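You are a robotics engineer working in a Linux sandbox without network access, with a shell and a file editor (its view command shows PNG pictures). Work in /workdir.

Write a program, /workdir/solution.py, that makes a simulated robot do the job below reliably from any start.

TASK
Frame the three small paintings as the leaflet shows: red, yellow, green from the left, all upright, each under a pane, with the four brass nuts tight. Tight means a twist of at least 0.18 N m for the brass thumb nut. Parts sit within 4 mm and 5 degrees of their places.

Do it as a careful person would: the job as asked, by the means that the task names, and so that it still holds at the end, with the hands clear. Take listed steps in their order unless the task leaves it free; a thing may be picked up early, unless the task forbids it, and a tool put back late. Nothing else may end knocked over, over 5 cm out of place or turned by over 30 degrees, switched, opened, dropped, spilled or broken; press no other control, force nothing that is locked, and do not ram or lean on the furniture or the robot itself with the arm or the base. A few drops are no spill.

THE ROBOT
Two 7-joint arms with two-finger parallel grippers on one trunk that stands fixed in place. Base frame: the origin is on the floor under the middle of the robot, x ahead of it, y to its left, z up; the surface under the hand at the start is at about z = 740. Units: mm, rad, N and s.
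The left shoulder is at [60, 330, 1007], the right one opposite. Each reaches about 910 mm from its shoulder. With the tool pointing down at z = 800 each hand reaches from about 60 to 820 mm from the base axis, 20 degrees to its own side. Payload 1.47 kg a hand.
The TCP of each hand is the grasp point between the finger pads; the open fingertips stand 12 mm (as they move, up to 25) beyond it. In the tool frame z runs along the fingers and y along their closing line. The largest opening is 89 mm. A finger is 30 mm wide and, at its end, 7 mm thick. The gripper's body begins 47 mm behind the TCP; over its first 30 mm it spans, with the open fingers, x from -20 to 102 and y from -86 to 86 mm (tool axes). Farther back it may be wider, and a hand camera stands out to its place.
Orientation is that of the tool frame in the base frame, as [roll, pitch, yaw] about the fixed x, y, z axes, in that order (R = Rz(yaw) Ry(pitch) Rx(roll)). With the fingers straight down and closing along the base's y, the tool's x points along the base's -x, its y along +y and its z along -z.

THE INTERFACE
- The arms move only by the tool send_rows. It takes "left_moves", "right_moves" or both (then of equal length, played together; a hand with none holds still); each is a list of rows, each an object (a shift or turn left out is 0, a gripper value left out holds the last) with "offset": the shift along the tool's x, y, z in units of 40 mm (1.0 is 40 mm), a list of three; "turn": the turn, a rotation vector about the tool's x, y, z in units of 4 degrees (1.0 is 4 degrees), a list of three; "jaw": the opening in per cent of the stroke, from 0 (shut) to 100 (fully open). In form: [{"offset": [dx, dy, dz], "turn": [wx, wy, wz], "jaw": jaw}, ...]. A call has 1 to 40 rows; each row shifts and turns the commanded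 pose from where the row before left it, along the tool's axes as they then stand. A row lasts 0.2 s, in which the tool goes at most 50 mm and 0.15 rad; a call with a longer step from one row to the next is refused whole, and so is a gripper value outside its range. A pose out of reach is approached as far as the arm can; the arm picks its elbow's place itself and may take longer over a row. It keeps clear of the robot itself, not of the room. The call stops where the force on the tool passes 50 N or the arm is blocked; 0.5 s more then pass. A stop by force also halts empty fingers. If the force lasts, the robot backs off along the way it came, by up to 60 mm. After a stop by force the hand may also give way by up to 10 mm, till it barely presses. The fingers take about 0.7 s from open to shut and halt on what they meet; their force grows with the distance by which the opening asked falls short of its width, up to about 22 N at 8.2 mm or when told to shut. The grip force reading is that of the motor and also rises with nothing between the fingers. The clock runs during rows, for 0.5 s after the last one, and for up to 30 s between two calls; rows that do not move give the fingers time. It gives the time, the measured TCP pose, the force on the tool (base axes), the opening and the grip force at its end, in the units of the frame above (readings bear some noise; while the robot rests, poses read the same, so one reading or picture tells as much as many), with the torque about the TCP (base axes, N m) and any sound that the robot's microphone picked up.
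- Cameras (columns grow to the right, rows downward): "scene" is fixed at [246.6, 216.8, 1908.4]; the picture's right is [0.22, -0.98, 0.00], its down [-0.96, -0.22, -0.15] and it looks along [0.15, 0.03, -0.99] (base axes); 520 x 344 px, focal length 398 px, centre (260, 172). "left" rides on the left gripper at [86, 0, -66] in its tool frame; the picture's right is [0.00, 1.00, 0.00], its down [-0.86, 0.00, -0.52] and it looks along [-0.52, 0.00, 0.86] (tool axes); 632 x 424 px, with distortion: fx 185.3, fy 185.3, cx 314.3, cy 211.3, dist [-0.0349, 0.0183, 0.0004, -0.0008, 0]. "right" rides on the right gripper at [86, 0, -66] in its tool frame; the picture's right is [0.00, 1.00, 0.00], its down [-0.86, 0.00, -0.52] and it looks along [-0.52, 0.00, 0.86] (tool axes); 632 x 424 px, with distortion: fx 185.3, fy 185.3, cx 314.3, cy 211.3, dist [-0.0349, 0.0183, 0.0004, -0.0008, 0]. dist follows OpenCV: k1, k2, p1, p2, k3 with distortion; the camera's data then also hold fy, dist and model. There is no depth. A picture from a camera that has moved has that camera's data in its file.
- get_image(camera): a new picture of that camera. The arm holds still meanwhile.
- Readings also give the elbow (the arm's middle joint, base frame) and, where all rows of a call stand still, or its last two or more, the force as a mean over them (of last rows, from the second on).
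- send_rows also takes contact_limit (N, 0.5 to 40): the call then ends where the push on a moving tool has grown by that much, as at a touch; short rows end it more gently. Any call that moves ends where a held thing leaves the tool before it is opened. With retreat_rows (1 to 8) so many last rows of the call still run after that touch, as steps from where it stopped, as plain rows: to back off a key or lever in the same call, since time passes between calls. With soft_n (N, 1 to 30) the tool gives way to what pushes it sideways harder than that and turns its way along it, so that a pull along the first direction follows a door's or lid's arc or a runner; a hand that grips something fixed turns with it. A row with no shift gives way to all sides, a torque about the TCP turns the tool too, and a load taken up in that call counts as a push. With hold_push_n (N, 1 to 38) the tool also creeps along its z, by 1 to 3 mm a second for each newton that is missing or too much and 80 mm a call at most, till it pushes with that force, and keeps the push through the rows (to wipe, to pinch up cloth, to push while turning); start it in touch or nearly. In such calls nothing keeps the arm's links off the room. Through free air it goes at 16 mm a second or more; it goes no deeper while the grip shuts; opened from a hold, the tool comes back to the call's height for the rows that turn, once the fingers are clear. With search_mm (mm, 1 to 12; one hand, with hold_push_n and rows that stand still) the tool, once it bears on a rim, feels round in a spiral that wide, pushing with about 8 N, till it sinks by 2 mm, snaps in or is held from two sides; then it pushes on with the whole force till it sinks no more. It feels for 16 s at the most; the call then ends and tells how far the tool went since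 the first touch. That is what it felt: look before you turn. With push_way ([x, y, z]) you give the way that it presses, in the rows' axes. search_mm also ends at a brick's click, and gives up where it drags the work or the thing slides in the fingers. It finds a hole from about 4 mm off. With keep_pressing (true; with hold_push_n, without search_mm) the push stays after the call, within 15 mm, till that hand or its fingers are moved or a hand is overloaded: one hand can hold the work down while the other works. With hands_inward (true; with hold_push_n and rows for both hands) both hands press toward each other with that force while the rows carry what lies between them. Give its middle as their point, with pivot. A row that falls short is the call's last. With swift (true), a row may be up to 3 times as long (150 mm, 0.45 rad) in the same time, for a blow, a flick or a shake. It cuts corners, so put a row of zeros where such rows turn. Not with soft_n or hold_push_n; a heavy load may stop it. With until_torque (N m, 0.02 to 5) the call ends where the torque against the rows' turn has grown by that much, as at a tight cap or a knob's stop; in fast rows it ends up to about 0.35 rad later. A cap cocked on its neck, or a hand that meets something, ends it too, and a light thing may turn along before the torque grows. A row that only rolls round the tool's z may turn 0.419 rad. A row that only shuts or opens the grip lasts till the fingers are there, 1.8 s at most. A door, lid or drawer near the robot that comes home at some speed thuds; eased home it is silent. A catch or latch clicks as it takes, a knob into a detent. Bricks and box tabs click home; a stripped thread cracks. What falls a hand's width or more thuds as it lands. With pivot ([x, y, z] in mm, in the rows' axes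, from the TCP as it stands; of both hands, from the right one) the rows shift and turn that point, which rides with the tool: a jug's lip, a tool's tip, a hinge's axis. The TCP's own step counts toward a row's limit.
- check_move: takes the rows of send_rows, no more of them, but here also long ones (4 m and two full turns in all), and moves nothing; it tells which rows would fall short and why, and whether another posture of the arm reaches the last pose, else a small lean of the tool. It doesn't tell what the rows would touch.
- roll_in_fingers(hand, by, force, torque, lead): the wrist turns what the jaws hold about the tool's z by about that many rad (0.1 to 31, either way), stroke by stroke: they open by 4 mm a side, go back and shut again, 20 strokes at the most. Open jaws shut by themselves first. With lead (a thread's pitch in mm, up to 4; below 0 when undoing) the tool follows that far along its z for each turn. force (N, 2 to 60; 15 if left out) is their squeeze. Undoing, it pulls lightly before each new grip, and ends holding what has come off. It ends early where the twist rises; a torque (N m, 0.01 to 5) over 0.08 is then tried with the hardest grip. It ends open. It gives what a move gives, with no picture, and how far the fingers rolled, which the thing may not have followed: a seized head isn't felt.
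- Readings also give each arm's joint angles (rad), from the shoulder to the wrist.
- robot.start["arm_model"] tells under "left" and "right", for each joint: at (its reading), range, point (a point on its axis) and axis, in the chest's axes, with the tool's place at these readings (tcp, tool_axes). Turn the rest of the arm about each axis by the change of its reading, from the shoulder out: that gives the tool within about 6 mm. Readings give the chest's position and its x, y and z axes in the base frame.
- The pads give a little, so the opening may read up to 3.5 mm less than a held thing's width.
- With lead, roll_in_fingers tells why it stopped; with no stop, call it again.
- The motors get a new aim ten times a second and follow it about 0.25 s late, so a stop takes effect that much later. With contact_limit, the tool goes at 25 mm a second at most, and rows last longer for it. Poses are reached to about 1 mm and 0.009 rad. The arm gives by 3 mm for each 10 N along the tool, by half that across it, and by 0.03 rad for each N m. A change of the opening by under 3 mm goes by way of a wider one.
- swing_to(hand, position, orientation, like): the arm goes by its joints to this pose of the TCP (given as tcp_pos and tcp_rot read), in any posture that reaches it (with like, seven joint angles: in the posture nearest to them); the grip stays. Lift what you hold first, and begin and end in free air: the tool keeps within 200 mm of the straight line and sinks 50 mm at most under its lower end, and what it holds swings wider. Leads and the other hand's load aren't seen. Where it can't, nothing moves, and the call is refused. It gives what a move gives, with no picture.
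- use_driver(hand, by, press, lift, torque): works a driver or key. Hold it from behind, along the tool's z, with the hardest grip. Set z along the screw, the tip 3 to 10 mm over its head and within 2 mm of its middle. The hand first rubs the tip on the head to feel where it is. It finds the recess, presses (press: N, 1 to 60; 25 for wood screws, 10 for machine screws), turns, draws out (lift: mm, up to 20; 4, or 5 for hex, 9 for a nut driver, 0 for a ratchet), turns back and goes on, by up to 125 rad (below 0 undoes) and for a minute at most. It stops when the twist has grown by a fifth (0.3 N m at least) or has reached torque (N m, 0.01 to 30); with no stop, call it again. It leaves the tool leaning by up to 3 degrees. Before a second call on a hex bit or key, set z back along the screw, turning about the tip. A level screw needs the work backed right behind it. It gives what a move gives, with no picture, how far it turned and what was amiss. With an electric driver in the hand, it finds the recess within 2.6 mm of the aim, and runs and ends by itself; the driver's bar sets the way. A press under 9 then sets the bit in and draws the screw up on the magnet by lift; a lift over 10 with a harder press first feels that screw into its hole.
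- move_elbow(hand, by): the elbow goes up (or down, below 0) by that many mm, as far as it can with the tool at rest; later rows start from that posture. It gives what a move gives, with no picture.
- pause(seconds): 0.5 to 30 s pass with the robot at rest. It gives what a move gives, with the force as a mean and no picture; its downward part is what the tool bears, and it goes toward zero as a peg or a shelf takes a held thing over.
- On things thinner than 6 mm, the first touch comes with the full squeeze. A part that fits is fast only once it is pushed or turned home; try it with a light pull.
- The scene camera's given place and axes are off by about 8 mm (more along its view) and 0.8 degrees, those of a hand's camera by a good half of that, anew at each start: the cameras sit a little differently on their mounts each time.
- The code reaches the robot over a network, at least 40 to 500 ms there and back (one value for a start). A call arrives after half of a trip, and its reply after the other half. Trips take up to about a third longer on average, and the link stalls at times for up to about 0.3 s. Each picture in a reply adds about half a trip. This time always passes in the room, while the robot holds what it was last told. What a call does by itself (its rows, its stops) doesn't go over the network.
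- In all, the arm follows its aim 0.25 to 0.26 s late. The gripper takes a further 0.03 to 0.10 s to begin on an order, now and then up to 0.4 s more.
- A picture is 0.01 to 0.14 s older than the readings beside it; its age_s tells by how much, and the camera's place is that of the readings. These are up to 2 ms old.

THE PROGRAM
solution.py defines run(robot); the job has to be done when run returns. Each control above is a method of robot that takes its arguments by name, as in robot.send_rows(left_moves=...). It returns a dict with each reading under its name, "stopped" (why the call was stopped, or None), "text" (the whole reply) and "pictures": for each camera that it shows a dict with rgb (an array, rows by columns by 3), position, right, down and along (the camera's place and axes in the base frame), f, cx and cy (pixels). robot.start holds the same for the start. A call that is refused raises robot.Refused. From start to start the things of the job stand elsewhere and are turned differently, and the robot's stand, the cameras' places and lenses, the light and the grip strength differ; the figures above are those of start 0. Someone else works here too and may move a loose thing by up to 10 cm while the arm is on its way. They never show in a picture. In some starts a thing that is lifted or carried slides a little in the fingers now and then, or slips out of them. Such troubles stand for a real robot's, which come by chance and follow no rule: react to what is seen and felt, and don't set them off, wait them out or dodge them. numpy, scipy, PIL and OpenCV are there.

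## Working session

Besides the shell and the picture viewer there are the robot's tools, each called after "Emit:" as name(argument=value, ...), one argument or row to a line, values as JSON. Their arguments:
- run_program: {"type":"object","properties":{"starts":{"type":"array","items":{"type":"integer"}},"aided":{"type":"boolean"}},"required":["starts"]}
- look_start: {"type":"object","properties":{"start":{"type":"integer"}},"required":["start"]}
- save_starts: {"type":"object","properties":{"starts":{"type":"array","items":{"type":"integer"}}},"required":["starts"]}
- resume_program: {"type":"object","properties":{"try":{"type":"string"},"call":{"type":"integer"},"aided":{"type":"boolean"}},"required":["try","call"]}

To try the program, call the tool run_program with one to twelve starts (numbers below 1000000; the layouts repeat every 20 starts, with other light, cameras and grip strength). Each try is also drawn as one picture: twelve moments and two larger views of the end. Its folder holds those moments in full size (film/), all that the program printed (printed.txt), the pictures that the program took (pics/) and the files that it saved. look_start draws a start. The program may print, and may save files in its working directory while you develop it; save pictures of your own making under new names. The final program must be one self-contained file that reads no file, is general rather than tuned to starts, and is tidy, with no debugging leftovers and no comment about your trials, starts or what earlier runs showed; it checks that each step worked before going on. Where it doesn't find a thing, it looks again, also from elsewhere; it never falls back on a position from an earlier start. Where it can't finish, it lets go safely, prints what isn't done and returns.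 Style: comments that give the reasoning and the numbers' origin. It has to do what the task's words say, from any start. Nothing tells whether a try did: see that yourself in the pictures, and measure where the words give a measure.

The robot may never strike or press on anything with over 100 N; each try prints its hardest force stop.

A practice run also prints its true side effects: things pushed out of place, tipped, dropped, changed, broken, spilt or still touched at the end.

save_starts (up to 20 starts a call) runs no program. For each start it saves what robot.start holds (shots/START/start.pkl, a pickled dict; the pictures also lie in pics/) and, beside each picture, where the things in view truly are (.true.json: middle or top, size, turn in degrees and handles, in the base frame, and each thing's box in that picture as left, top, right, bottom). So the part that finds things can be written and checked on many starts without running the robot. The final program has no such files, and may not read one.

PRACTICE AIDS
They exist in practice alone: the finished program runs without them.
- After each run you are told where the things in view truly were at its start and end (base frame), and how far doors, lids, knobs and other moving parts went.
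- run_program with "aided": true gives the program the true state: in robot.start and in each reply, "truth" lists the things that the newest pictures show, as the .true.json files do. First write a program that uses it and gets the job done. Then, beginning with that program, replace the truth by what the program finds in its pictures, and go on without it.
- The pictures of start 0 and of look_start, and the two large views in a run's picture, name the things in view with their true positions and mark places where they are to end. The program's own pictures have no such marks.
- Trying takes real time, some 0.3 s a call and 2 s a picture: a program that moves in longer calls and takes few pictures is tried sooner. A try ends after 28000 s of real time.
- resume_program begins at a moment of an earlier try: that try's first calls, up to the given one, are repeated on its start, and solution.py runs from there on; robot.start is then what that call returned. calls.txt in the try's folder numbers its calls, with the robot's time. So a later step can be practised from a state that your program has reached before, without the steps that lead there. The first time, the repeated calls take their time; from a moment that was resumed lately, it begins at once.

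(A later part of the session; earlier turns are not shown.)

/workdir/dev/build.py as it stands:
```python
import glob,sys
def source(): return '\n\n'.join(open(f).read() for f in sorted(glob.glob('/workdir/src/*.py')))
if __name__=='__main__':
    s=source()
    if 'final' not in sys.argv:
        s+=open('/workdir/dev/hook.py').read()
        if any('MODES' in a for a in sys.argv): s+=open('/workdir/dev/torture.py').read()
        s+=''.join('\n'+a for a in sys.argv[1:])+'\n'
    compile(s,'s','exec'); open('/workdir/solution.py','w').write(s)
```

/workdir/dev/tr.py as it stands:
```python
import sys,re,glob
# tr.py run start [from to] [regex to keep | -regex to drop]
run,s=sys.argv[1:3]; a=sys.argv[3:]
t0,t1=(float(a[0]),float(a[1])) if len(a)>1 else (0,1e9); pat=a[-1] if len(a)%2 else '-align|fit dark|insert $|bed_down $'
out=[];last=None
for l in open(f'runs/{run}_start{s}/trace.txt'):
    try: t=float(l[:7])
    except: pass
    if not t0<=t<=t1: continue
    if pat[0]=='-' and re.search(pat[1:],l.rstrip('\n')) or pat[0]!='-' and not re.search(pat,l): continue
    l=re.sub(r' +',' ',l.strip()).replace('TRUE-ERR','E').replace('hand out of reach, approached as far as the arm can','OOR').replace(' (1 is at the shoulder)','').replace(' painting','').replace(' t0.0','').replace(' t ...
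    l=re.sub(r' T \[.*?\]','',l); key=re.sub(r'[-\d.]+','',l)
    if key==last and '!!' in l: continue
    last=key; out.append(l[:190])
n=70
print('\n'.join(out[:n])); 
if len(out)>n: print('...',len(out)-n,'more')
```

```bash
cd /workdir && sed -n '476,494p;516,541p;553,570p' runs/024_start42/calls.txt | awk '{d=$2-p; p=$2; printf "%s:%.1f%s ", $1, d, ($4=="send_rows"?"":"("$4")")}'; echo; ls runs/024_start42/pics | grep png | sed -n '68,78p' | tr '\n' ' '; python dev/tr.py 025 62 700 1300 'catch_thread|align|feel|pick|sight|roll' | cut -c1-190 | head -50
```

```text
476:763.0(get_image) 477:1.7 478:1.4 479:1.1 480:1.6 481:5.0 482:1.0 483:1.3 484:0.8 485:1.4 486:1.1 487:4.6 488:1.2 489:1.6 490:1.0 491:1.1 492:1.0 493:63.9(roll_in_fingers) 494:60.0(roll_in_fingers) 516:55.5 517:1.3 518:1.4 519:3.2 520:0.1(get_image) 521:1.7 522:1.4 523:1.1 524:1.1 525:1.0 526:1.4 527:3.5 528:2.4 529:1.4(swing_to) 530:2.1 531:3.1 532:1.2 533:1.7 534:1.0 535:1.0 536:2.0 537:1.1 538:1.3 539:0.2(get_image) 540:1.6 541:0.2(get_image) 553:17.4(get_image) 554:1.5 555:1.4 556:1.1 557:1.5 558:5.1 559:1.0 560:1.2 561:0.8 562:1.5 563:1.0 564:4.6 565:1.2 566:1.7 567:1.0 568:1.0 569:63.4(roll_in_fingers) 570:59.2(roll_in_fingers) 
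515_right.png 524_right.png 553_left.png 557_left.png 562_left.png 571_left.png 590_left.png 592_left.png 596_left.png 605_left.png 634_right.png 700.1 align 3.8s miss 1.50 [-0.29 -0.25 -1.17] [-0.19 -0.17 0.2 ]
701.7 feel -> left 0.4 of 13.7 tips 757.8 part F [0.4, 0.7, -0.6]
708.4 sight -> (447.4 167.7 808.1 y-21.1 t0.4) E [-0.5 -0.3 0.1] yaw -0.1 tilt 1 elbow [160.1, 291.8, 1284.2]
716.8 align 5.2s miss 0.72 [-0.36 0.25 -0.23] [ 0.19 -0.03 -0.08]
719.4 feel -> left 1.9 of 19.8 tips 772.9 part [468.1 195.9 768.8] F [-0.1, 0.5, 1.9] stop
725.0 align 1.1s miss 1.09 [ 1.05 -0.01 -0.3 ] [0.03 0.17 0.03]
727.3 feel -> left 6.7 of 25.0 tips 782.0 part F [-0.6, 0.1, 0.7] stop
735.1 pick left cost 0.0 grip (0.0 0.0 29.0 y180.0) goal (301.3 131.5 782.0 y8.9) seat j 26
743.5 align 2.8s miss 0.77 [ 0. 0.67 -0.12] [-0.06 -0.06 -0.2 ]
745.1 feel -> left -0.6 of 12.6 tips 749.7 part F [-0.5, -0.2, 0.0]
751.8 sight -> (256.0 124.6 810.2 y8.9 t0.5) E [0. 0.5 0.2] yaw 0.0 elbow [-6.3, 369.4, 1296.2]
760.2 align 5.2s miss 0.78 [-0.12 0.11 -0.71] [ 0.15 -0.09 0.09]
761.7 feel -> left 3.7 of 7.7 tips 791.7 part [301.7 131.4 788.7] F [0.2, 0.1, 0.4] stop
769.0 feel -> left 5.5 of 5.0 tips 790.4 part [301.5 131.5 787.8] F [-3.9, 0.1, -1.1] stop
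769.8 catch_thread -> True
778.5 align 1.2s miss 1.19 [-0.74 0.28 -0.62] [-0.09 0.12 0.09]
780.1 feel -> left -0.1 of 13.1 tips 792.9 part F [0.4, 0.0, 0.2]
781.2 align 1.1s miss 0.39 [-0.12 0.18 -0.12] [-0.09 0.12 0.09]
781.2 roll 25.0 None 19.373 7 [301.7, 130.3, 814.2] -2.756 38.0 []
843.6 roll 25.0 None 15.708 6 [302.0, 130.5, 812.1] -2.796 38.0 []
902.6 roll 25.0 the twist at the wrist rose to the torque asked for 0.925 2 [301.8, 130.3, 812.2] 0.04 38.0 []
930.0 align 1.0s miss 1.45 [ 0.05 0.4 -1.4 ] [0.21 0. 0.17]
932.0 feel -> left 5.6 of 19.0 tips 796.0 part F [-0.2, 0.8, 1.0] stop
942.2 pick right cost 0.0 grip (0.0 0.0 29.0 y180.0) goal (344.9 243.5 782.0 y129.0) seat j 26
950.7 align 2.7s miss 0.90 [-0.17 0.01 -0.78] [ 0.06 -0.23 -0. ]
952.3 feel -> left -0.3 of 13.3 tips 744.2 part F [0.4, -0.6, 0.8]
961.2 sight -> (373.8 207.3 811.7 y129.1 t0.4) E [-0.2 0.3 0.7] yaw 0.0 tilt 1 elbow [249.5, -189.3, 1186.4]
967.5 align 3.2s miss 1.09 [ 0.5 -0.06 -0.85] [0.05 0.16 0.12]
969.2 feel -> left 3.7 of 7.9 tips 791.6 part [343.4 242.9 788.7] F [0.5, 0.5, -0.1] stop
976.7 feel -> left 5.0 of 5.0 tips 791.0 part [342.9 241.3 788.1] F [0.5, 0.4, -0.5] stop
977.5 catch_thread -> True
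985.8 align 1.2s miss 1.18 [-0.15 -0.83 -0.71] [-0.03 -0.12 -0.28]
987.4 feel -> left 0.6 of 13.2 tips 793.7 part F [0.2, 0.9, -0.6]
988.5 align 1.1s miss 0.81 [-0.01 -0.2 0.59] [-0.09 -0.12 -0.28]
988.5 roll 25.0 None 19.897 7 [342.7, 241.9, 814.0] 2.951 38.3 []
1050.4 roll 25.0 None 15.708 6 [342.4, 241.5, 811.7] 2.957 39.2 []
1109.6 roll 25.0 the twist at the wrist rose to the torque asked for 0.035 2 [342.5, 241.5, 811.6] 0.257 38.0 []
1134.1 align 1.0s miss 1.49 [ 0.3 0.83 -1.19] [ 0.2 0.11 -0.11]
1136.0 feel -> left 5.7 of 19.0 tips 795.8 part F [-0.2, -0.2, 0.8] stop
1147.0 pick right cost 0.0 grip (0.0 0.0 29.0 y180.0) goal (549.7 35.8 782.0 y99.2) seat j 26
1156.4 align 2.8s miss 0.79 [-0.09 -0.55 -0.34] [ 0.19 -0.13 -0.14]
1158.0 feel -> left 0.1 of 12.9 tips 744.2 part F [0.2, 0.1, -0.6]
1166.3 sight -> (554.8 -7.8 811.8 y99.6 t0.7) E [-0.3 0.2 -0.2] yaw 0.0 tilt 1 elbow [218.0, -212.5, 1229.4]
1172.8 align 2.1s miss 0.47 [ 0.39 0.09 -0.2 ] [-0.03 -0.15 0.29]
1174.3 feel -> left 3.4 of 7.2 tips 791.9 part [549.3 35.5 788.4] F [-0.2, -0.1, -0.7] stop
1181.7 feel -> left 5.0 of 5.0 tips 791.4 part [548.5 35.8 787.9] F [-1.5, -1.3, 0.7] stop
1182.5 catch_thread -> True
1191.8 align 2.2s miss 0.67 [ 0.3 -0.48 -0.13] [ 0.03 0.11 -0.11]
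1193.4 feel -> left 0.0 of 12.6 tips 793.1 part F [-0.1, 0.5, 1.0]
1193.4 align 0.0s miss 0.43 [-0.2 0.15 -0.03] [ 0.03 0.11 -0.11]
```

```bash
cd /workdir && python dev/tr.py 025 51 836 960 '-fit |jaw|measure|untwist' | cut -c1-200 | head -40; python dev/tr.py 025 42 955 1100 '-measure|fit |untwist' | cut -c1-200 | head -24
```

```text
836.9 track_frame -> True (596.6 186.1 740.1 y-4.5) E [-0.4 0.1 0.1] yaw -0.5
836.9 sight -> (329.8 562.1 945.6 y-0.0 t0.5) E [-0.2 0.2 -1.4] yaw -0.0 tilt 3 elbow [-42.9, 364.3, 1284.7]
857.5 align 6.9s miss 1.81 [-0.75 -0.52 -0.5 ] [-0.2 0.43 -0.02]
858.9 feel -> left 15.4 of 20.0 tips 791.3 part [601.7 246. 782. ] F [2.5, -0.1, -1.3] stop
860.6 align 0.9s miss 1.66 [0.39 0. 0.79] [ 0.2 -0.32 -0.02]
862.0 feel -> left 12.8 of 18.7 tips 788.7 part [601.7 246.5 779.4] F [1.4, 0.4, -0.5] stop
865.0 held # 80 sup 1.00 n 36 moved [-0. 0.09 0.07] [ 0.1 -0.2 0.13]
865.0 track_frame -> False (596.6 186.1 740.1 y-4.5) E [-0.4 0.1 0.1] yaw -0.5
865.0 locate_frame left
876.3 track_frame -> True (597.3 186.2 740.1 y-4.4) E [0.3 0.2 0.1] yaw -0.4
876.3 sight -> (330.4 559.8 945.9 y-0.4 t0.4) E [ 0.4 0.8 -1.1] yaw -0.4 tilt 3 elbow [2.2, 296.2, 1295.0]
893.3 align 4.9s miss 0.59 [ 0.03 -0.06 0.07] [ 0.01 -0.17 -0.08]
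895.3 feel -> left 6.1 of 19.4 tips 782.2 part [601.6 246.6 772.8] F [1.3, -1.4, -1.7] stop
897.9 feel -> left 4.9 of 7.4 tips 781.0 part [601.6 246.6 771.6] F [0.1, -0.7, 0.5] stop
903.4 align 1.1s miss 1.16 [-1.09 -0.02 -0.41] [ 0.21 -0.1 0.27]
905.4 feel -> left 10.5 of 25.0 tips 786.0 part F [-0.5, -0.1, 0.8] stop
905.4 touch -> 45.8
905.4 bed_down -> NOT DOWN
905.4 inspect left long rail (601.6 246.6 771.6 y-4.4 t0.3)
909.7 pick left cost 1.5 grip (50.0 0.0 29.1 y180.0) goal (601.9 246.0 768.1 y-4.4) seat j 24
934.4 align 3.7s miss 0.81 [-0.02 0.47 -0.37] [-0.23 0.4 -0.08]
936.0 feel -> left 0.4 of 12.9 tips 771.7 part F [0.7, -0.1, -0.4]
938.2 insert
940.7 held # 86 sup 0.76 n 32 moved [-1.35 -0.21 0.19] [-0.15 -0.7 0.27]
940.7 track_frame -> True (596.5 186.0 740.1 y-4.5) E [-0.4 0. 0.1] yaw -0.5
940.7 sight -> (588.8 211.9 810.8 y-5.0 t0.8) E [-1.1 -0. -0.2] yaw 0.0 tilt 8 elbow [259.3, 323.2, 1228.8]
949.8 align 6.0s miss 1.62 [ 0.09 -0.37 -0.86] [ 0.36 -0.17 -0.01]
951.9 feel -> left 2.2 of 20.5 tips 773.0 part [601.9 246.5 768.9] F [-0.8, 0.6, 0.1] stop
957.8 align 1.0s miss 0.96 [ 0.35 0.8 -0.41] [-0.08 0.3 -0.27]
955.2 set_down (380.1 11.3 762.7 y-120.0 t105.0)
964.0 !! right None [] [0.197, 0.208, 0.536, 2.538, 2.719, 0.44, -3.049] (372.2 -2.8 788.7 y-119.8 t50.0)
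965.3 align 1.3s miss 1.59 [ 1.23 -0.63 -0.58] [-0.32 0.28 0.19]
967.0 !! right stopped in row 6 (right hand): the force on the tool changed by as much as was asked; the commanded pose now lies on the row's line, as far along as the tool got [] [0.429, 0.
967.0 feel -> left 6.3 of 16.0 tips 739.6 part [380.7 12.2 762.4] F [0.1, -0.2, -1.3] stop
968.0 !! right None [] [0.428, 0.262, 0.304, 2.531, 2.744, 0.51, -3.06] (372.7 -1.4 767.6 y-120.3 t50.0)
968.0 jaw -> 37: w 37.2 f 0 tips 740.1 F [0.2, 0.1, -0.6]
969.3 !! right None [] [0.412, 0.166, 0.316, 2.602, 2.7, 0.497, -2.997] (363.2 -16.8 782.9 y-120.2 t49.9)
969.3 set_down -> [0.412, 0.166, 0.316, 2.602, 2.7, 0.497, -2.997]
969.3 inspect left nut (380.7 12.2 748.0 y-120.3)
985.1 pick right cost 0.0 grip (0.6 20.6 6.6 y88.3 t68.0) goal (430.4 9.4 754.7 y150.0 t22.0) RELAY j 26
1029.4 align 2.7s miss 0.93 [ 0.42 -0.53 -0.43] [ 0.03 -0.18 -0.13]
1031.6 feel -> left -0.4 of 21.4 tips 743.7 part F [0.0, 0.7, 0.0]
1032.8 jaw -> 0: w 26.2 f 28 tips 742.7 F [-0.6, 0.1, 1.1]
1034.1 set_down (430.4 9.4 754.7 y150.0 t22.0)
1042.6 align 1.3s miss 1.48 [ 0.93 0.59 -0.93] [ 0.03 0.07 -0.12]
1044.3 feel -> left 6.4 of 16.0 tips 739.9 part [430.1 9.7 754.4] F [0.5, -0.5, 0.9] stop
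1045.4 jaw -> 38: w 38.2 f 0 tips 740.5 F [-0.1, -0.6, 0.2]
1046.6 set_down -> [-0.202, 0.576, 0.745, 2.721, -0.159, -0.686, -0.539]
1046.6 inspect left nut (430.1 9.7 748.0 y150.1)
1064.7 pick left cost 0.0 grip (0.0 0.0 29.0 y180.0) goal (344.9 243.3 781.9 y38.9) seat j 26
```

```bash
cd /workdir && python dev/build.py final && cmp solution.py solution_024_good.txt && echo same; wc -l solution.py; ls src dev
```

```text
same
2057 solution.py
dev:
armlib.py
build.py
cal0.pkl
cam0.py
col.py
collect.py
data.py
ed.py
ends.py
exp10.py
exp15.py
exp9.py
geo1.py
geo2.py
geo3.py
geo4.py
hook.py
lay.py
lg.py
mock.py
n1.py
n2.py
n3.py
n4.py
n5.py
nuts.py
nuttest.py
o1.py
o2.py
o3.py
off.py
p1.py
p2.py
slips.py
t1.py
t2.py
t3.py
t4.py
t5.py
t6.py
t7.py
t8.py
t9.py
tile.py
torture.py
tr.py
u1.py
u2.py
u3.py
u4.py
u5.py
u6.py
u7.py
u8.py
v1.py
v2.py
v3.py
v4.py
vt.py
w1.py

src:
a_geo.py
b_shapes.py
c_vision.py
d_search.py
e_hand.py
f_room.py
g_scout.py
h_job.py
```

```bash
cd /workdir && cat src/e_hand.py
```

```text
# ---------------------------------------------------------------------------
# One arm
# ---------------------------------------------------------------------------

STROKE = 88.7
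SAFE = TABLE + 70            # nothing on the table is higher than a nut resting on a stud (63)
GUARD = 8.0                  # N at which a move below that height ends: far above the sensor's noise
# From the arm's model: the wrist's bending joint lies behind the TCP and beside the tool's axis.
# Upper arm and forearm are cranked: their lengths from joint to joint, and their cranks in rad.
WRIST_BACK, WRIST_ASIDE = 247.0, 76.0
UPPER_ARM, FOREARM = (297.7, 0.177), (351.2, 0.223)
REACH = 636.0                # the two are 649 together; the rest is kept to correct with
WRIST_RANGE = 140.0          # the last joint ends at 175, and the elbow's swing takes up to 30 of that


def tool_pose(place, yaw, tilt=(0, 0, 0)):
    """The tool pointing down; at yaw 0 its camera is towards -x, at 180 towards +x."""
    return pose(place, yaw, tilt) @ DOWN


def jaw_row(opening):
    return {'jaw': min(100.0, 100 * opening / STROKE)}


def finger_points(width):
    """Points on the outside of both fingers and their links, in the tool's axes."""
    tip = fingertip(width)
    return np.array([(x, side * (width / 2 + y), tip - back) for side in (-1, 1) for x in (-15, 0, 15)
                     for y, back in ((0, 0), (7, 0), (11, 15), (22, 33), (42, 60))])


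def finger_ends(width):
    """The middles of the two fingertips as they come down beside something of this width."""
    return np.array([(0, side * (width / 2 + 10), fingertip(width)) for side in (-1, 1)])


# The camera's housing, the gripper's body, and the wrist, which matters when the tool leans far.
BODY_POINTS = np.array([(x, side * y, z) for side in (-1, 1) for x, y, z in (
    (104, 24, -47), (104, 24, -90), (45, 70, -90), (-40, 70, -90), (-50, 45, -170), (-120, 45, -WRIST_BACK))])


class Hand:
    """Every move is worked out from the measured pose, so the arm's errors do not add up."""

    def __init__(self, robot, side):
        self.robot, self.side, self.reply = robot, side, robot.start
        self.outward = 1 if side == 'left' else -1
        self.shoulder = np.array(robot.start['chest position']) + (60, 330 * self.outward, 0)
        self.camera = Camera()
        self.part = None         # what it holds ...
        self.grip = None         # ... the way in which it meant to ...
        self.held = None         # ... the part's pose in the tool's axes ...
        self.grip_width = None   # ... and the opening that it read then

    def read(self, name):
        return self.reply[f'{self.side}_{name}']

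    def tool(self):
        tool = pose(self.read('tcp_pos'))
        tool[:3, :3] = Rotation.from_euler('xyz', self.read('tcp_rot')).as_matrix()
        return tool

    def bearing(self, tool):
        x, y, _ = apply(tool, (0, 0, -WRIST_BACK)) - self.shoulder
        return np.degrees(np.arctan2(y, x))

    def wrist(self, tool):
        """About how far the last joint is from the middle of its range at this pose."""
        return (yaw_of(tool @ DOWN) - self.bearing(tool)) % 360 - 180

    def stretch(self, tool):
        """How far the forearm's end must be from the shoulder."""
        way = apply(tool, (0, 0, -WRIST_BACK)) - self.shoulder
        along = way @ tool[:3, 2]
        return np.hypot(np.linalg.norm(way - along * tool[:3, 2]) - WRIST_ASIDE, along)

    def within_reach(self, tool):
        """The same pose, drawn towards the shoulder as far as it takes."""
        inward = unit((self.shoulder - tool[:3, 3]) * (1, 1, 0))
        for _ in range(200):
            if self.stretch(tool) <= REACH:
                break
            tool = pose(4 * inward) @ tool
        return tool

    def outline(self):
        """Points on the gripper and on what it holds, in the tool's axes."""
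        points = [finger_points(self.read('width')), BODY_POINTS]
        if self.part:
            points.append(corners(self.held, self.part.shape.solid))
        return np.vstack(points)

    def line(self, start, goal, step=45.0, unwound=None):
        """Poses from start to goal, a row apart. The yaw goes the way that the last joint can."""
        yaws = [self.bearing(tool) + 180 + self.wrist(tool) for tool in (start, goal)]
        if unwound is not None:
            yaws[0] += 360 * np.round((unwound - self.wrist(start)) / 360)
        ends = np.array([np.r_[tool[:3, 3], yaw, tilt_of(tool @ DOWN)] for tool, yaw in zip((start, goal), yaws)])
        way = ends[1] - ends[0]
        count = int(max(np.linalg.norm(way[:3]) / step, (abs(way[3]) + np.linalg.norm(way[4:])) / 8)) + 1
        return [tool_pose(at[:3], at[3], at[4:]) for at in np.linspace(*ends, count + 1)[1:]]

    def unwound_wrist(self):
        """wrist() as the arm stands; near half a turn only the joint's reading tells which way round it is."""
        wrist, joint = self.wrist(self.tool()), self.outward * np.degrees(self.read('joint angles')[6])
        return wrist + 360 * np.round((joint - wrist) / 360)

    def twist(self):
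        """How far the upper arm is rolled out of the upright plane through shoulder and hand."""
        return abs(np.degrees(self.read('joint angles')[2]))

    def untwist(self):
        """Swing the elbow back into that plane; left to drift, it runs the first joint into its stop."""
        tool = self.tool()
        x, y, height = apply(tool, (0, 0, -WRIST_BACK)) - self.shoulder
        out = np.hypot(x, y) - WRIST_ASIDE
        (upper, upper_bend), (fore, fore_bend) = UPPER_ARM, FOREARM
        span = min(np.hypot(out, height), upper + fore - 1)
        inner = np.arccos((upper ** 2 + span ** 2 - fore ** 2) / (2 * upper * span))
        lift = np.arctan2(out, height) - inner - upper_bend
        bend = np.arccos((span ** 2 - upper ** 2 - fore ** 2) / (2 * upper * fore)) + upper_bend + fore_bend
        roll = self.outward * np.radians(self.unwound_wrist())
        like = [-self.outward * np.arctan2(y, x), lift, 0, bend, 0, np.pi - lift - bend, roll]
        try:
            self.reply = self.robot.swing_to(
                hand=self.side, position=tool[:3, 3].tolist(), like=[float(angle) for angle in like],
                orientation=Rotation.from_matrix(tool[:3, :3]).as_euler('xyz').tolist())
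        except self.robot.Refused:
            return               # the next journey tries again from another place
        self.check_hold()

    def send(self, rows, **options):
        """Play rows; tells whether they were stopped."""
        for first in range(0, len(rows), 40):
            self.reply = self.robot.send_rows(**{self.side + '_moves': rows[first:first + 40]}, **options)
            if self.reply['stopped']:
                break
        self.check_hold()
        return self.reply['stopped']

    def check_hold(self):
        stopped = self.reply['stopped']
        if self.part and ('left the tool' in (stopped or '') or self.read('width') < self.grip_width - 4):
            part, self.part = self.part, None
            part.falls_from(self.tool() @ self.held)
            raise Trouble(f'the {part.shape.name} slipped out of the {self.side} hand')

    def follow(self, path, opening=None, rest=2, **options):
        """Go through poses that should be free. The arm creeps on for a while, hence the rows of rest."""
        rows, last = [], self.tool()
        for tool in path:
            step = inverse(last) @ tool
            rows.append({'offset': (step[:3, 3] / 40).tolist(), 'turn': (turn_of(step) / 4).tolist()})
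            last = tool
        if opening is not None:
            rows[0].update(jaw_row(opening))
        if self.send(rows + [{}] * rest, **options):
            raise Trouble(f'the {self.side} hand met something on its way')
        if np.linalg.norm(self.tool()[:3, 3] - last[:3, 3]) > 15:
            raise Trouble(f'the {self.side} hand fell short of where it was sent')

    def go(self, goal, step=45.0, rest=2, **options):
        self.follow(self.line(self.tool(), goal, step), rest=rest, **options)

    def rise(self, by):
        if by > 0:
            self.go(pose(by * UP) @ self.tool(), step=15.0, rest=0)

    def back_off(self, by):
        self.go(self.tool() @ pose((0, 0, -by)), step=10.0, rest=0)

    def align(self, goal, points, level, height, tries=8, limit=GUARD):
        """Correct until the points (tool axes) are all where they should be, within these two tolerances.

        Each move ends with a new error of its own, so only part of what is left is corrected.
        """
        for attempt in range(tries):
            tool = self.tool()
            miss = apply(goal, points) - apply(tool, points)
            worst = max(np.linalg.norm(miss[:, :2], axis=1).max() / level, abs(miss[:, 2].mean()) / height)
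            if worst < 1 + attempt / tries:
                return
            error, gain = inverse(tool) @ goal, 0.9 if abs(miss).max() > 2.5 else 0.65
            self.follow([tool @ pose(gain * error[:3, 3], tilt=gain * turn_of(error))], rest=1, contact_limit=limit)

    def feel(self, way, force):
        """Move by way (base axes) until the push has grown by force; gives how much of it was left."""
        start, length = self.tool(), np.linalg.norm(way)
        count = int(length / (1.5 if length < 12 else 3.0)) + 1
        self.send([{'offset': (start[:3, :3].T @ way / count / 40).tolist()}] * count, contact_limit=force)
        return length - (self.tool()[:3, 3] - start[:3, 3]) @ way / length

    def jaw(self, opening):
        self.send([jaw_row(opening)])

    def release(self):
        """Open a little: the fingers are still beside the part, and maybe beside others."""
        part, self.part = self.part, None
        part.pose = self.tool() @ self.held
        self.jaw(self.grip_width + 12)

    def tips(self, wider=0):
        """The height of the lowest fingertip, as it is or as it would be with a wider opening."""
        return apply(self.tool(), finger_points(self.read('width') + wider))[:, 2].min()

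    def view(self):
        picture = self.robot.get_image(camera=self.side)['pictures'][self.side]
        return View(picture, self.camera, self.tool(), self.read('width'))
```

```bash
cd /workdir && sed -n 1,330p src/h_job.py
```

```text
# ---------------------------------------------------------------------------
# The job
# ---------------------------------------------------------------------------

TIGHT = 0.27                 # N m: half as much again as is asked for
# Where a part is tried, in mm beside its seat, with a new look before each round.
# The arm's own scatter often does it at the second go.
ROUNDS = [[(0, 0), (0, 0)], [(0, 0), (0.7, 0), (-0.7, 0)], [(0, 0), (0, 0.7), (0, -0.7)],
          [(0.7, 0.7), (-0.7, -0.7), (0.7, -0.7), (-0.7, 0.7)]]


class Job(Scout):

    def do(self):
        self.persist(self.survey)
        for step in STEPS:
            for _ in step:
                self.persist(self.fill_one, step)
        # The stack settles as its four corners are drawn down, so each nut is tried once more.
        for seat in self.room.filled[-4:]:
            self.persist(self.tighten_again, seat)

    def persist(self, action, *arguments):
        for tries_left in reversed(range(8)):
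            try:
                return action(*arguments)
            except (Trouble, self.robot.Refused) as trouble:
                if not tries_left:
                    raise
                print(f'Trying again: {trouble}.')
                self.empty_hands()

    def fill_one(self, step):
        self.make_workable()
        self.fill(*self.choose([seat for seat in step if seat not in self.room.filled]))

    def choose(self, seats):
        """The part and seat that are easiest to bring together; but first one that may be lying on the work."""
        room = self.room
        for shape in dict.fromkeys(seat.shape for seat in seats):
            if not any(part.shape is shape for part in room.loose):
                self.search(shape, room.frame)
        pairs = [(part, seat) for seat in seats for part in room.loose if part.shape is seat.shape]
        return min(pairs, key=lambda pair: (not pair[0].astray, room.seat_of(pair[0]) is not pair[1],
                                            room.direct(*pair).cost))

    def fill(self, part, seat):
        """Bring the part into its seat, if need be by way of the table and the other hand."""
        room = self.room
        for _ in range(7):
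            hand = self.find_again(part, room.plan(part, seat))
            if room.seat_of(part):
                seat = room.seat_of(part)
                if part.shape is NUT:
                    hand = self.reach_for_stud(seat, part.pose[2, 3] - room.frame[2, 3])
            else:
                move = room.plan(part, seat)
                if np.isinf(move.cost):
                    self.look_round()    # the parts that are gone have left room for a handover
                    raise Trouble(f'no hand can bring the {part.shape.name} to its place')
                hand = move.hand
                self.pick(part, move)
                if move.seat is None:
                    self.set_down(hand, move.goal)
                    continue
                placed = inverse(room.frame) @ move.goal
                self.insert(hand, seat, placed)
                part.astray = True       # until it has been felt in its place
                if part.shape is NUT:
                    # The first grip was not about the nut's very axis, and maybe not deep. The stroke
                    # that caught the thread has left the nut 1.4 mm below the stud's tip.
                    top = (*seat.pose[:2, 3], STUD_TOP - 1.4 + NUT.size[2])
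                    self.reach_round_nut(hand, tool_pose(top, yaw_of(placed @ move.grip.tool @ DOWN)))
            if part.shape is NUT:
                self.tighten(hand, seat)
            elif not self.bed_down(hand, seat):
                continue
            room.loose.remove(part)
            room.filled.append(seat)
            return
        raise Trouble(f'the {part.shape.name} does not go into its place')

    def find_again(self, part, move):
        """A close look by the hand that is likely to take the part; gives that hand."""
        hand = move.hand or self.nearest_hand(part.pose)
        if not self.inspect(hand, part, part.pose @ move.grip.tool if move.hand else None):
            self.room.loose.remove(part)
            self.search(part.shape, part.pose)
            raise Trouble(f'a {part.shape.name} was not where it had been')
        return hand

    # -- taking and putting down --

    def pick(self, part, move):
        hand, grip, shape, room = move.hand, move.grip, part.shape, self.room
        # Where a try has failed before, as at a tray's rim, less room and less depth must do.
        opening = grip.width + (9 if part.bumps else 14)
        slack = 1.2 if grip.depth < 6 else 5 if not part.bumps else 6 if shape is NUT else 7
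        part.bumps.append(apply(part.pose @ grip.tool, finger_ends(grip.width)))     # until this try has worked
        self.travel(hand, part.pose @ grip.tool @ pose((0, 0, -grip.depth - 22)), opening)
        fit = Fit(shape.edges, part.pose, (2, 2, 0.3, 0.5, 0.5, 1), room.screens(part, part.pose))
        refine([fit], [hand.view()], (4, 2.5, 1.5, 1.0))
        if fit.count < 0.25 * fit.seen:
            raise Trouble(f'the {shape.name} has moved')
        part.pose = fit.pose
        goal = part.pose @ grip.tool
        hand.align(goal @ pose((0, 0, -grip.depth - 2)), grip.shut, 0.9, 1.0)
        left = hand.feel(goal[:3, 3] - hand.tool()[:3, 3], 4)
        blocked = hand.reply['stopped'] and left > slack
        if not blocked and grip.depth < 6:
            # The fingertips sink as they close, so a thin part is met gently and at the right height.
            aim = pose(np.clip(-room.above_ground(apply(goal, grip.shut)) - 0.3, 0, 1.5) * UP) @ goal
            hand.jaw(grip.width + 5)
            hand.align(aim, grip.shut, 1.5, 0.35, tries=5, limit=2 * GUARD)
            blocked = (inverse(hand.tool()) @ aim)[2, 3] > 1.5       # so high, the pads would ride up onto it
        if not blocked:
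            hand.jaw(0)
        if blocked or abs(hand.read('width') - grip.width) > 3:
            hand.jaw(opening)
            hand.back_off(15)
            raise Trouble(f'the fingers got no hold on the {shape.name}')
        # The pads centre the part and square it up; along them it stays as it lay.
        slip = inverse(hand.tool()) @ goal
        hand.part, hand.grip, hand.grip_width = part, grip, hand.read('width')
        hand.held = pose(slip[:3, 3] * (1, 0, 1), tilt=turn_of(slip) * (0, 1, 0)) @ inverse(grip.tool)
        part.bumps, room.vacant = [], []
        if not part.astray and lean_of(part.pose) < 4 and apart(part.pose, room.frame) > 170:
            room.rests.append(Part(shape, pose(part.pose[:3, 3], yaw_of(part.pose))))
        hand.go(pose(8 * UP) @ hand.tool(), step=4.0, rest=0)

    def set_down(self, hand, where):
        """Lower the held part until it, or a fingertip, touches."""
        part, goal = hand.part, where @ inverse(hand.held)
        self.travel(hand, pose(20 * UP) @ goal)
        hand.align(pose(8 * UP) @ goal, hand.grip.shut, 1.5, 2.0)
        hand.feel(-16 * UP, 3)
        hand.rise(hand.tips() - hand.tips(wider=12))         # of a tool that leans sideways, one finger opens downwards
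        hand.release()
        hand.back_off(hand.grip.depth + 8)
        part.astray = False
        if lean_of(part.pose) > 10:
            part.falls_from(part.pose)

    def empty_hands(self):
        for hand in self.hands * 3:
            if hand.part:
                move = self.room.by_way_of_table(hand.part, None, [Move(0, hand, hand.grip)])
                try:
                    self.set_down(hand, move.goal if move.hand else hand.part.pose)
                except (Trouble, self.robot.Refused) as trouble:
                    print(f'While putting a part down: {trouble}.')
        if any(hand.part for hand in self.hands):
            raise Trouble('a part cannot be put down')

    # -- seating --

    def sight(self, hand, placed):
        """One picture of the held part and the frame, from beside the seat so that the studs show."""
        shape, room = hand.part.shape, self.room
        for _ in range(3):
            tool = room.frame @ placed @ inverse(hand.held)
            if shape.colour == 'wood':
                aside = (-10, 36 * np.sign(relative(tool, room.frame[:3, 3])[1]), 0)
            else:
                aside = (-25, 0, -40) if shape is MOUNT else (-45, 0, 0)
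            view = self.look(hand, tool @ pose(aside))
            fit = measure_held(shape, view, hand.held, room.covers() if shape.colour == 'wood' else [])
            if fit.support > 0.4:
                hand.held = inverse(view.tool) @ fit.pose
            if self.track_frame([view], [(view.tool @ hand.held, shape)]):
                return
            before = room.frame
            self.locate_frame(hand)
            if apart(before, room.frame) < 3:        # it has not moved: the close view was a poor one
                return
        raise Trouble('the frame keeps moving')

    def insert(self, hand, seat, placed):
        """Lower the held part into the seat (placed: its pose there, in the frame's axes) and let go.

        The play is 1 mm and the arm is good to half of that, so a part that stops on a rim or a stud
        is lifted and tried again.
        """
        shape, room = seat.shape, self.room

        def height():
            return (inverse(room.frame) @ hand.tool() @ hand.held)[2, 3]

        for tries in ROUNDS:
            if tries is ROUNDS[2]:
                self.locate_frame(hand)
            self.sight(hand, placed)
            tool = room.frame @ placed @ inverse(hand.held)
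            if hand.stretch(tool) > REACH + 8:
                raise Trouble(f'the place of the {shape.name} is out of reach')
            # The fingers stop on the frame; a plate drops the rest of the way. A nut stays on top of its stud.
            below_tips = apply(tool, finger_points(hand.grip_width))[:, 2].min() - (room.frame @ placed)[2, 3]
            end = STUD_TOP - 1 if shape is NUT else max(placed[2, 3], FRAME_TOP - below_tips)
            start = max(seat.entry, end) + (3 if shape.size[0] > 100 else 2)
            self.travel(hand, pose((start + 8 - placed[2, 3]) * UP) @ tool)
            for aside in tries:
                above = room.frame @ pose(np.r_[aside, start - placed[2, 3]] + 0.3 * seat.lean_to) @ placed
                hand.align(above @ inverse(hand.held), corners(hand.held, shape.solid), 0.45, 1.0)
                hand.feel((end - (4 if shape is NUT else 1.5) - height()) * UP, 2.5)
                if end + 1.5 < height() < seat.entry - 5:
                    # It is on the studs, and rubs on them or on its neighbour.
                    hand.go(pose(room.frame[:3, :3] @ seat.lean_to * 0.7 + UP) @ hand.tool(), rest=0)
                    hand.feel((end - 1.5 - height()) * UP, 7)
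                excess = height() - end
                if shape is not NUT:
                    # Nothing could stop a rail less than 7 mm above its seat; it has slid in the fingers.
                    is_in = excess < (0.8 if shape.holds is PLATE_HOLDS else 4.5)
                elif abs(excess) < 1.7:
                    is_in = self.catch_thread(hand)
                else:
                    # It has slid along the fingers: it is that much farther along the camera's line of sight.
                    is_in, hand.held = False, pose(np.clip(excess, -4, 6) * np.array([-1, 0, 1])) @ hand.held
                if is_in:
                    hand.release()
                    return
                hand.go(pose((start - height()) * UP) @ hand.tool(), step=8.0, rest=0)
        raise Trouble(f'the {shape.name} does not go into its place')

    def catch_thread(self, hand):
        """Give the held nut one stroke under a light push; tells whether it then withstands a light pull."""
        start = hand.tool()
        strokes = [start @ hand.held @ pose(yaw=-turn) @ inverse(hand.held) for turn in range(0, 141, 7)]
        hand.follow(strokes[1:], hold_push_n=3)
        hand.go(pose(UP) @ hand.tool(), rest=1)      # the arm gives by 1 mm under that push
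        if hand.feel(5 * UP, 3) > 1.5:
            hand.go(pose(-UP) @ hand.tool(), rest=0)
            return True
        hand.follow([pose(5 * UP) @ tool for tool in strokes[::-1]])
        return False

    def excess(self, hand, seat):
        """By touch, how much higher than it should be a plate, the mount or a rail lies in its seat."""
        room, shape = self.room, seat.shape
        spots = [(other, room.frame @ seat.pose @ tool_pose((x, y, shape.size[2]), yaw + flip), np.hypot(x, y))
                 for other in self.hands for x, y, yaw, _ in shape.holds for flip in (0, 180)]
        hand, tool, _ = min(spots, key=lambda spot: room.pose_cost(spot[0], pose(25 * UP) @ spot[1], 14) + spot[2] / 10
                            + 8 * (spot[0] is not hand) + abs(hand.wrist(spot[1]) - hand.unwound_wrist()) / 100)
        return self.touch(hand, tool, headroom=18 if shape.size[0] > 100 else 12) - seat.solid[1, 2]

    def bed_down(self, hand, seat):
        """Feel whether a part is down in its seat. A plate that hangs on its pocket's rim is pushed in."""
        # A plate gives by about 0.6 mm under the fingers, and on the rim its middle is 2 mm or more too high.
        # On a stud's tip, the middle of the mount or a rail would be 7 mm or more too high.
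        is_plate = seat.shape.holds is PLATE_HOLDS
        for attempt in range(5):
            excess = self.excess(hand, seat) + 0.6 * is_plate
            if excess < 1.3 or not is_plate or attempt == 4:
                break
            self.squeeze(seat, attempt % 2)
        if excess < -1.5:
            self.room.vacant.append(seat)
        return -1.5 <= excess < (1.3 if is_plate else 1.5)

    def squeeze(self, seat, axis):
        """Centre a plate over its pocket, along one of its axes, with fingers that shut as they slide on the frame."""
        room, width = self.room, seat.shape.size[axis]
        place = seat.pose[0, 3], 0, FRAME_TOP + fingertip(STROKE)
        tools = [room.frame @ tool_pose(place, yaw - 90 * axis) for yaw in (90, 270)]
        move = cheapest(Move(room.pose_cost(hand, tool, width) + apart(hand.tool(), tool) / 100, hand, goal=tool)
                        for hand in self.hands for tool in tools)
        if np.isinf(move.cost):
            return
        hand = move.hand
        self.travel(hand, pose(20 * UP) @ move.goal, STROKE)
        hand.align(pose(10 * UP) @ move.goal, finger_points(STROKE), 0.7, 1.5)
        hand.feel(-13 * UP, 3)
        # The fingertips sink by up to 11 mm as they shut, so they go in steps while the hand keeps the push light.
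        steps = list(np.arange(width - 6, STROKE - 3, 3.5)[::-1])
        while steps:
            # The robot takes the frame under the fingertips for a held thing, and stops when they lose touch with it.
            stopped = hand.send([row for opening in steps for row in (jaw_row(opening), {})], hold_push_n=3)
            steps = [opening for opening in steps[1:] if stopped and opening < hand.read('width') - 3]
        hand.jaw(hand.read('width') + 12)

    def tighten(self, hand, seat):
        """Run the nut between the fingers down its stud, 7 turns of 1 mm pitch, and feel that it is down."""
        room, grip = self.room, inverse(self.room.frame) @ hand.tool()
        for _ in range(3):
            for _ in range(4):           # a call turns it for a minute, which is about three turns
                hand.reply = self.robot.roll_in_fingers(hand=hand.side, by=25.0, lead=1.0, torque=TIGHT)
                if hand.reply['stopped']:
                    break
            tight = 'torque asked for' in (hand.reply['stopped'] or '')
            top = tool_pose(seat.pose[:3, 3] + NUT.size[2] * UP, yaw_of(grip @ DOWN))
            excess = self.touch(hand, room.frame @ top, headroom=12) - top[2, 3]
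            if excess < -3:
                raise Trouble('the nut is not on its stud')
            if tight and excess < 1.8:
                return
            self.reach_round_nut(hand, pose(excess * UP) @ top)
            if tight:                    # it has bound on its way down: a turn back frees it
                hand.reply = self.robot.roll_in_fingers(hand=hand.side, by=-min(6.3, 6.3 * (6 - excess)), lead=-1.0)
        raise Trouble('the nut does not run down its stud')

    def reach_round_nut(self, hand, top):
        """Open fingers round a nut on its stud; top is the tool's pose on the nut's top, in the frame's axes."""
        width = NUT.size[0]
        goal = self.room.frame @ pose((fingertip(width) - NUT.depth) * UP) @ top
        self.travel(hand, pose((NUT.depth + 12) * UP) @ goal, width + 14)
        hand.align(pose((NUT.depth + 2) * UP) @ goal, finger_points(width), 0.9, 1.0)
        hand.feel(goal[:3, 3] - hand.tool()[:3, 3], 4)
        hand.align(goal, finger_points(width), 0.6, 1.0)

    def reach_for_stud(self, seat, height):
        """The same for a nut that is at this height on its stud, from afar; gives the hand."""
        room = self.room
        move = cheapest(room.seat_costs(seat, room.frame))
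        hand = move.hand or self.nearest_hand(room.frame @ seat.pose)
        tool = move.goal @ move.grip.tool if move.hand else tool_pose((0, 0, 0), 120)
        yaw = yaw_of(inverse(room.frame) @ tool @ DOWN)
        self.locate_frame(hand)              # tightening a nut can turn the frame a little
        self.reach_round_nut(hand, tool_pose((*seat.pose[:2, 3], height + NUT.size[2]), yaw))
        return hand

    def tighten_again(self, seat):
        self.tighten(self.reach_for_stud(seat, RAIL_TOP), seat)

    # -- moving the frame --

    def make_workable(self):
        """If a stud is out of both hands' reach, or too near the leaflet, slide the frame a little."""
        room = self.room
        if room.workable(room.frame):
            return
        shift, swept, blocking = room.frame_shift()
```

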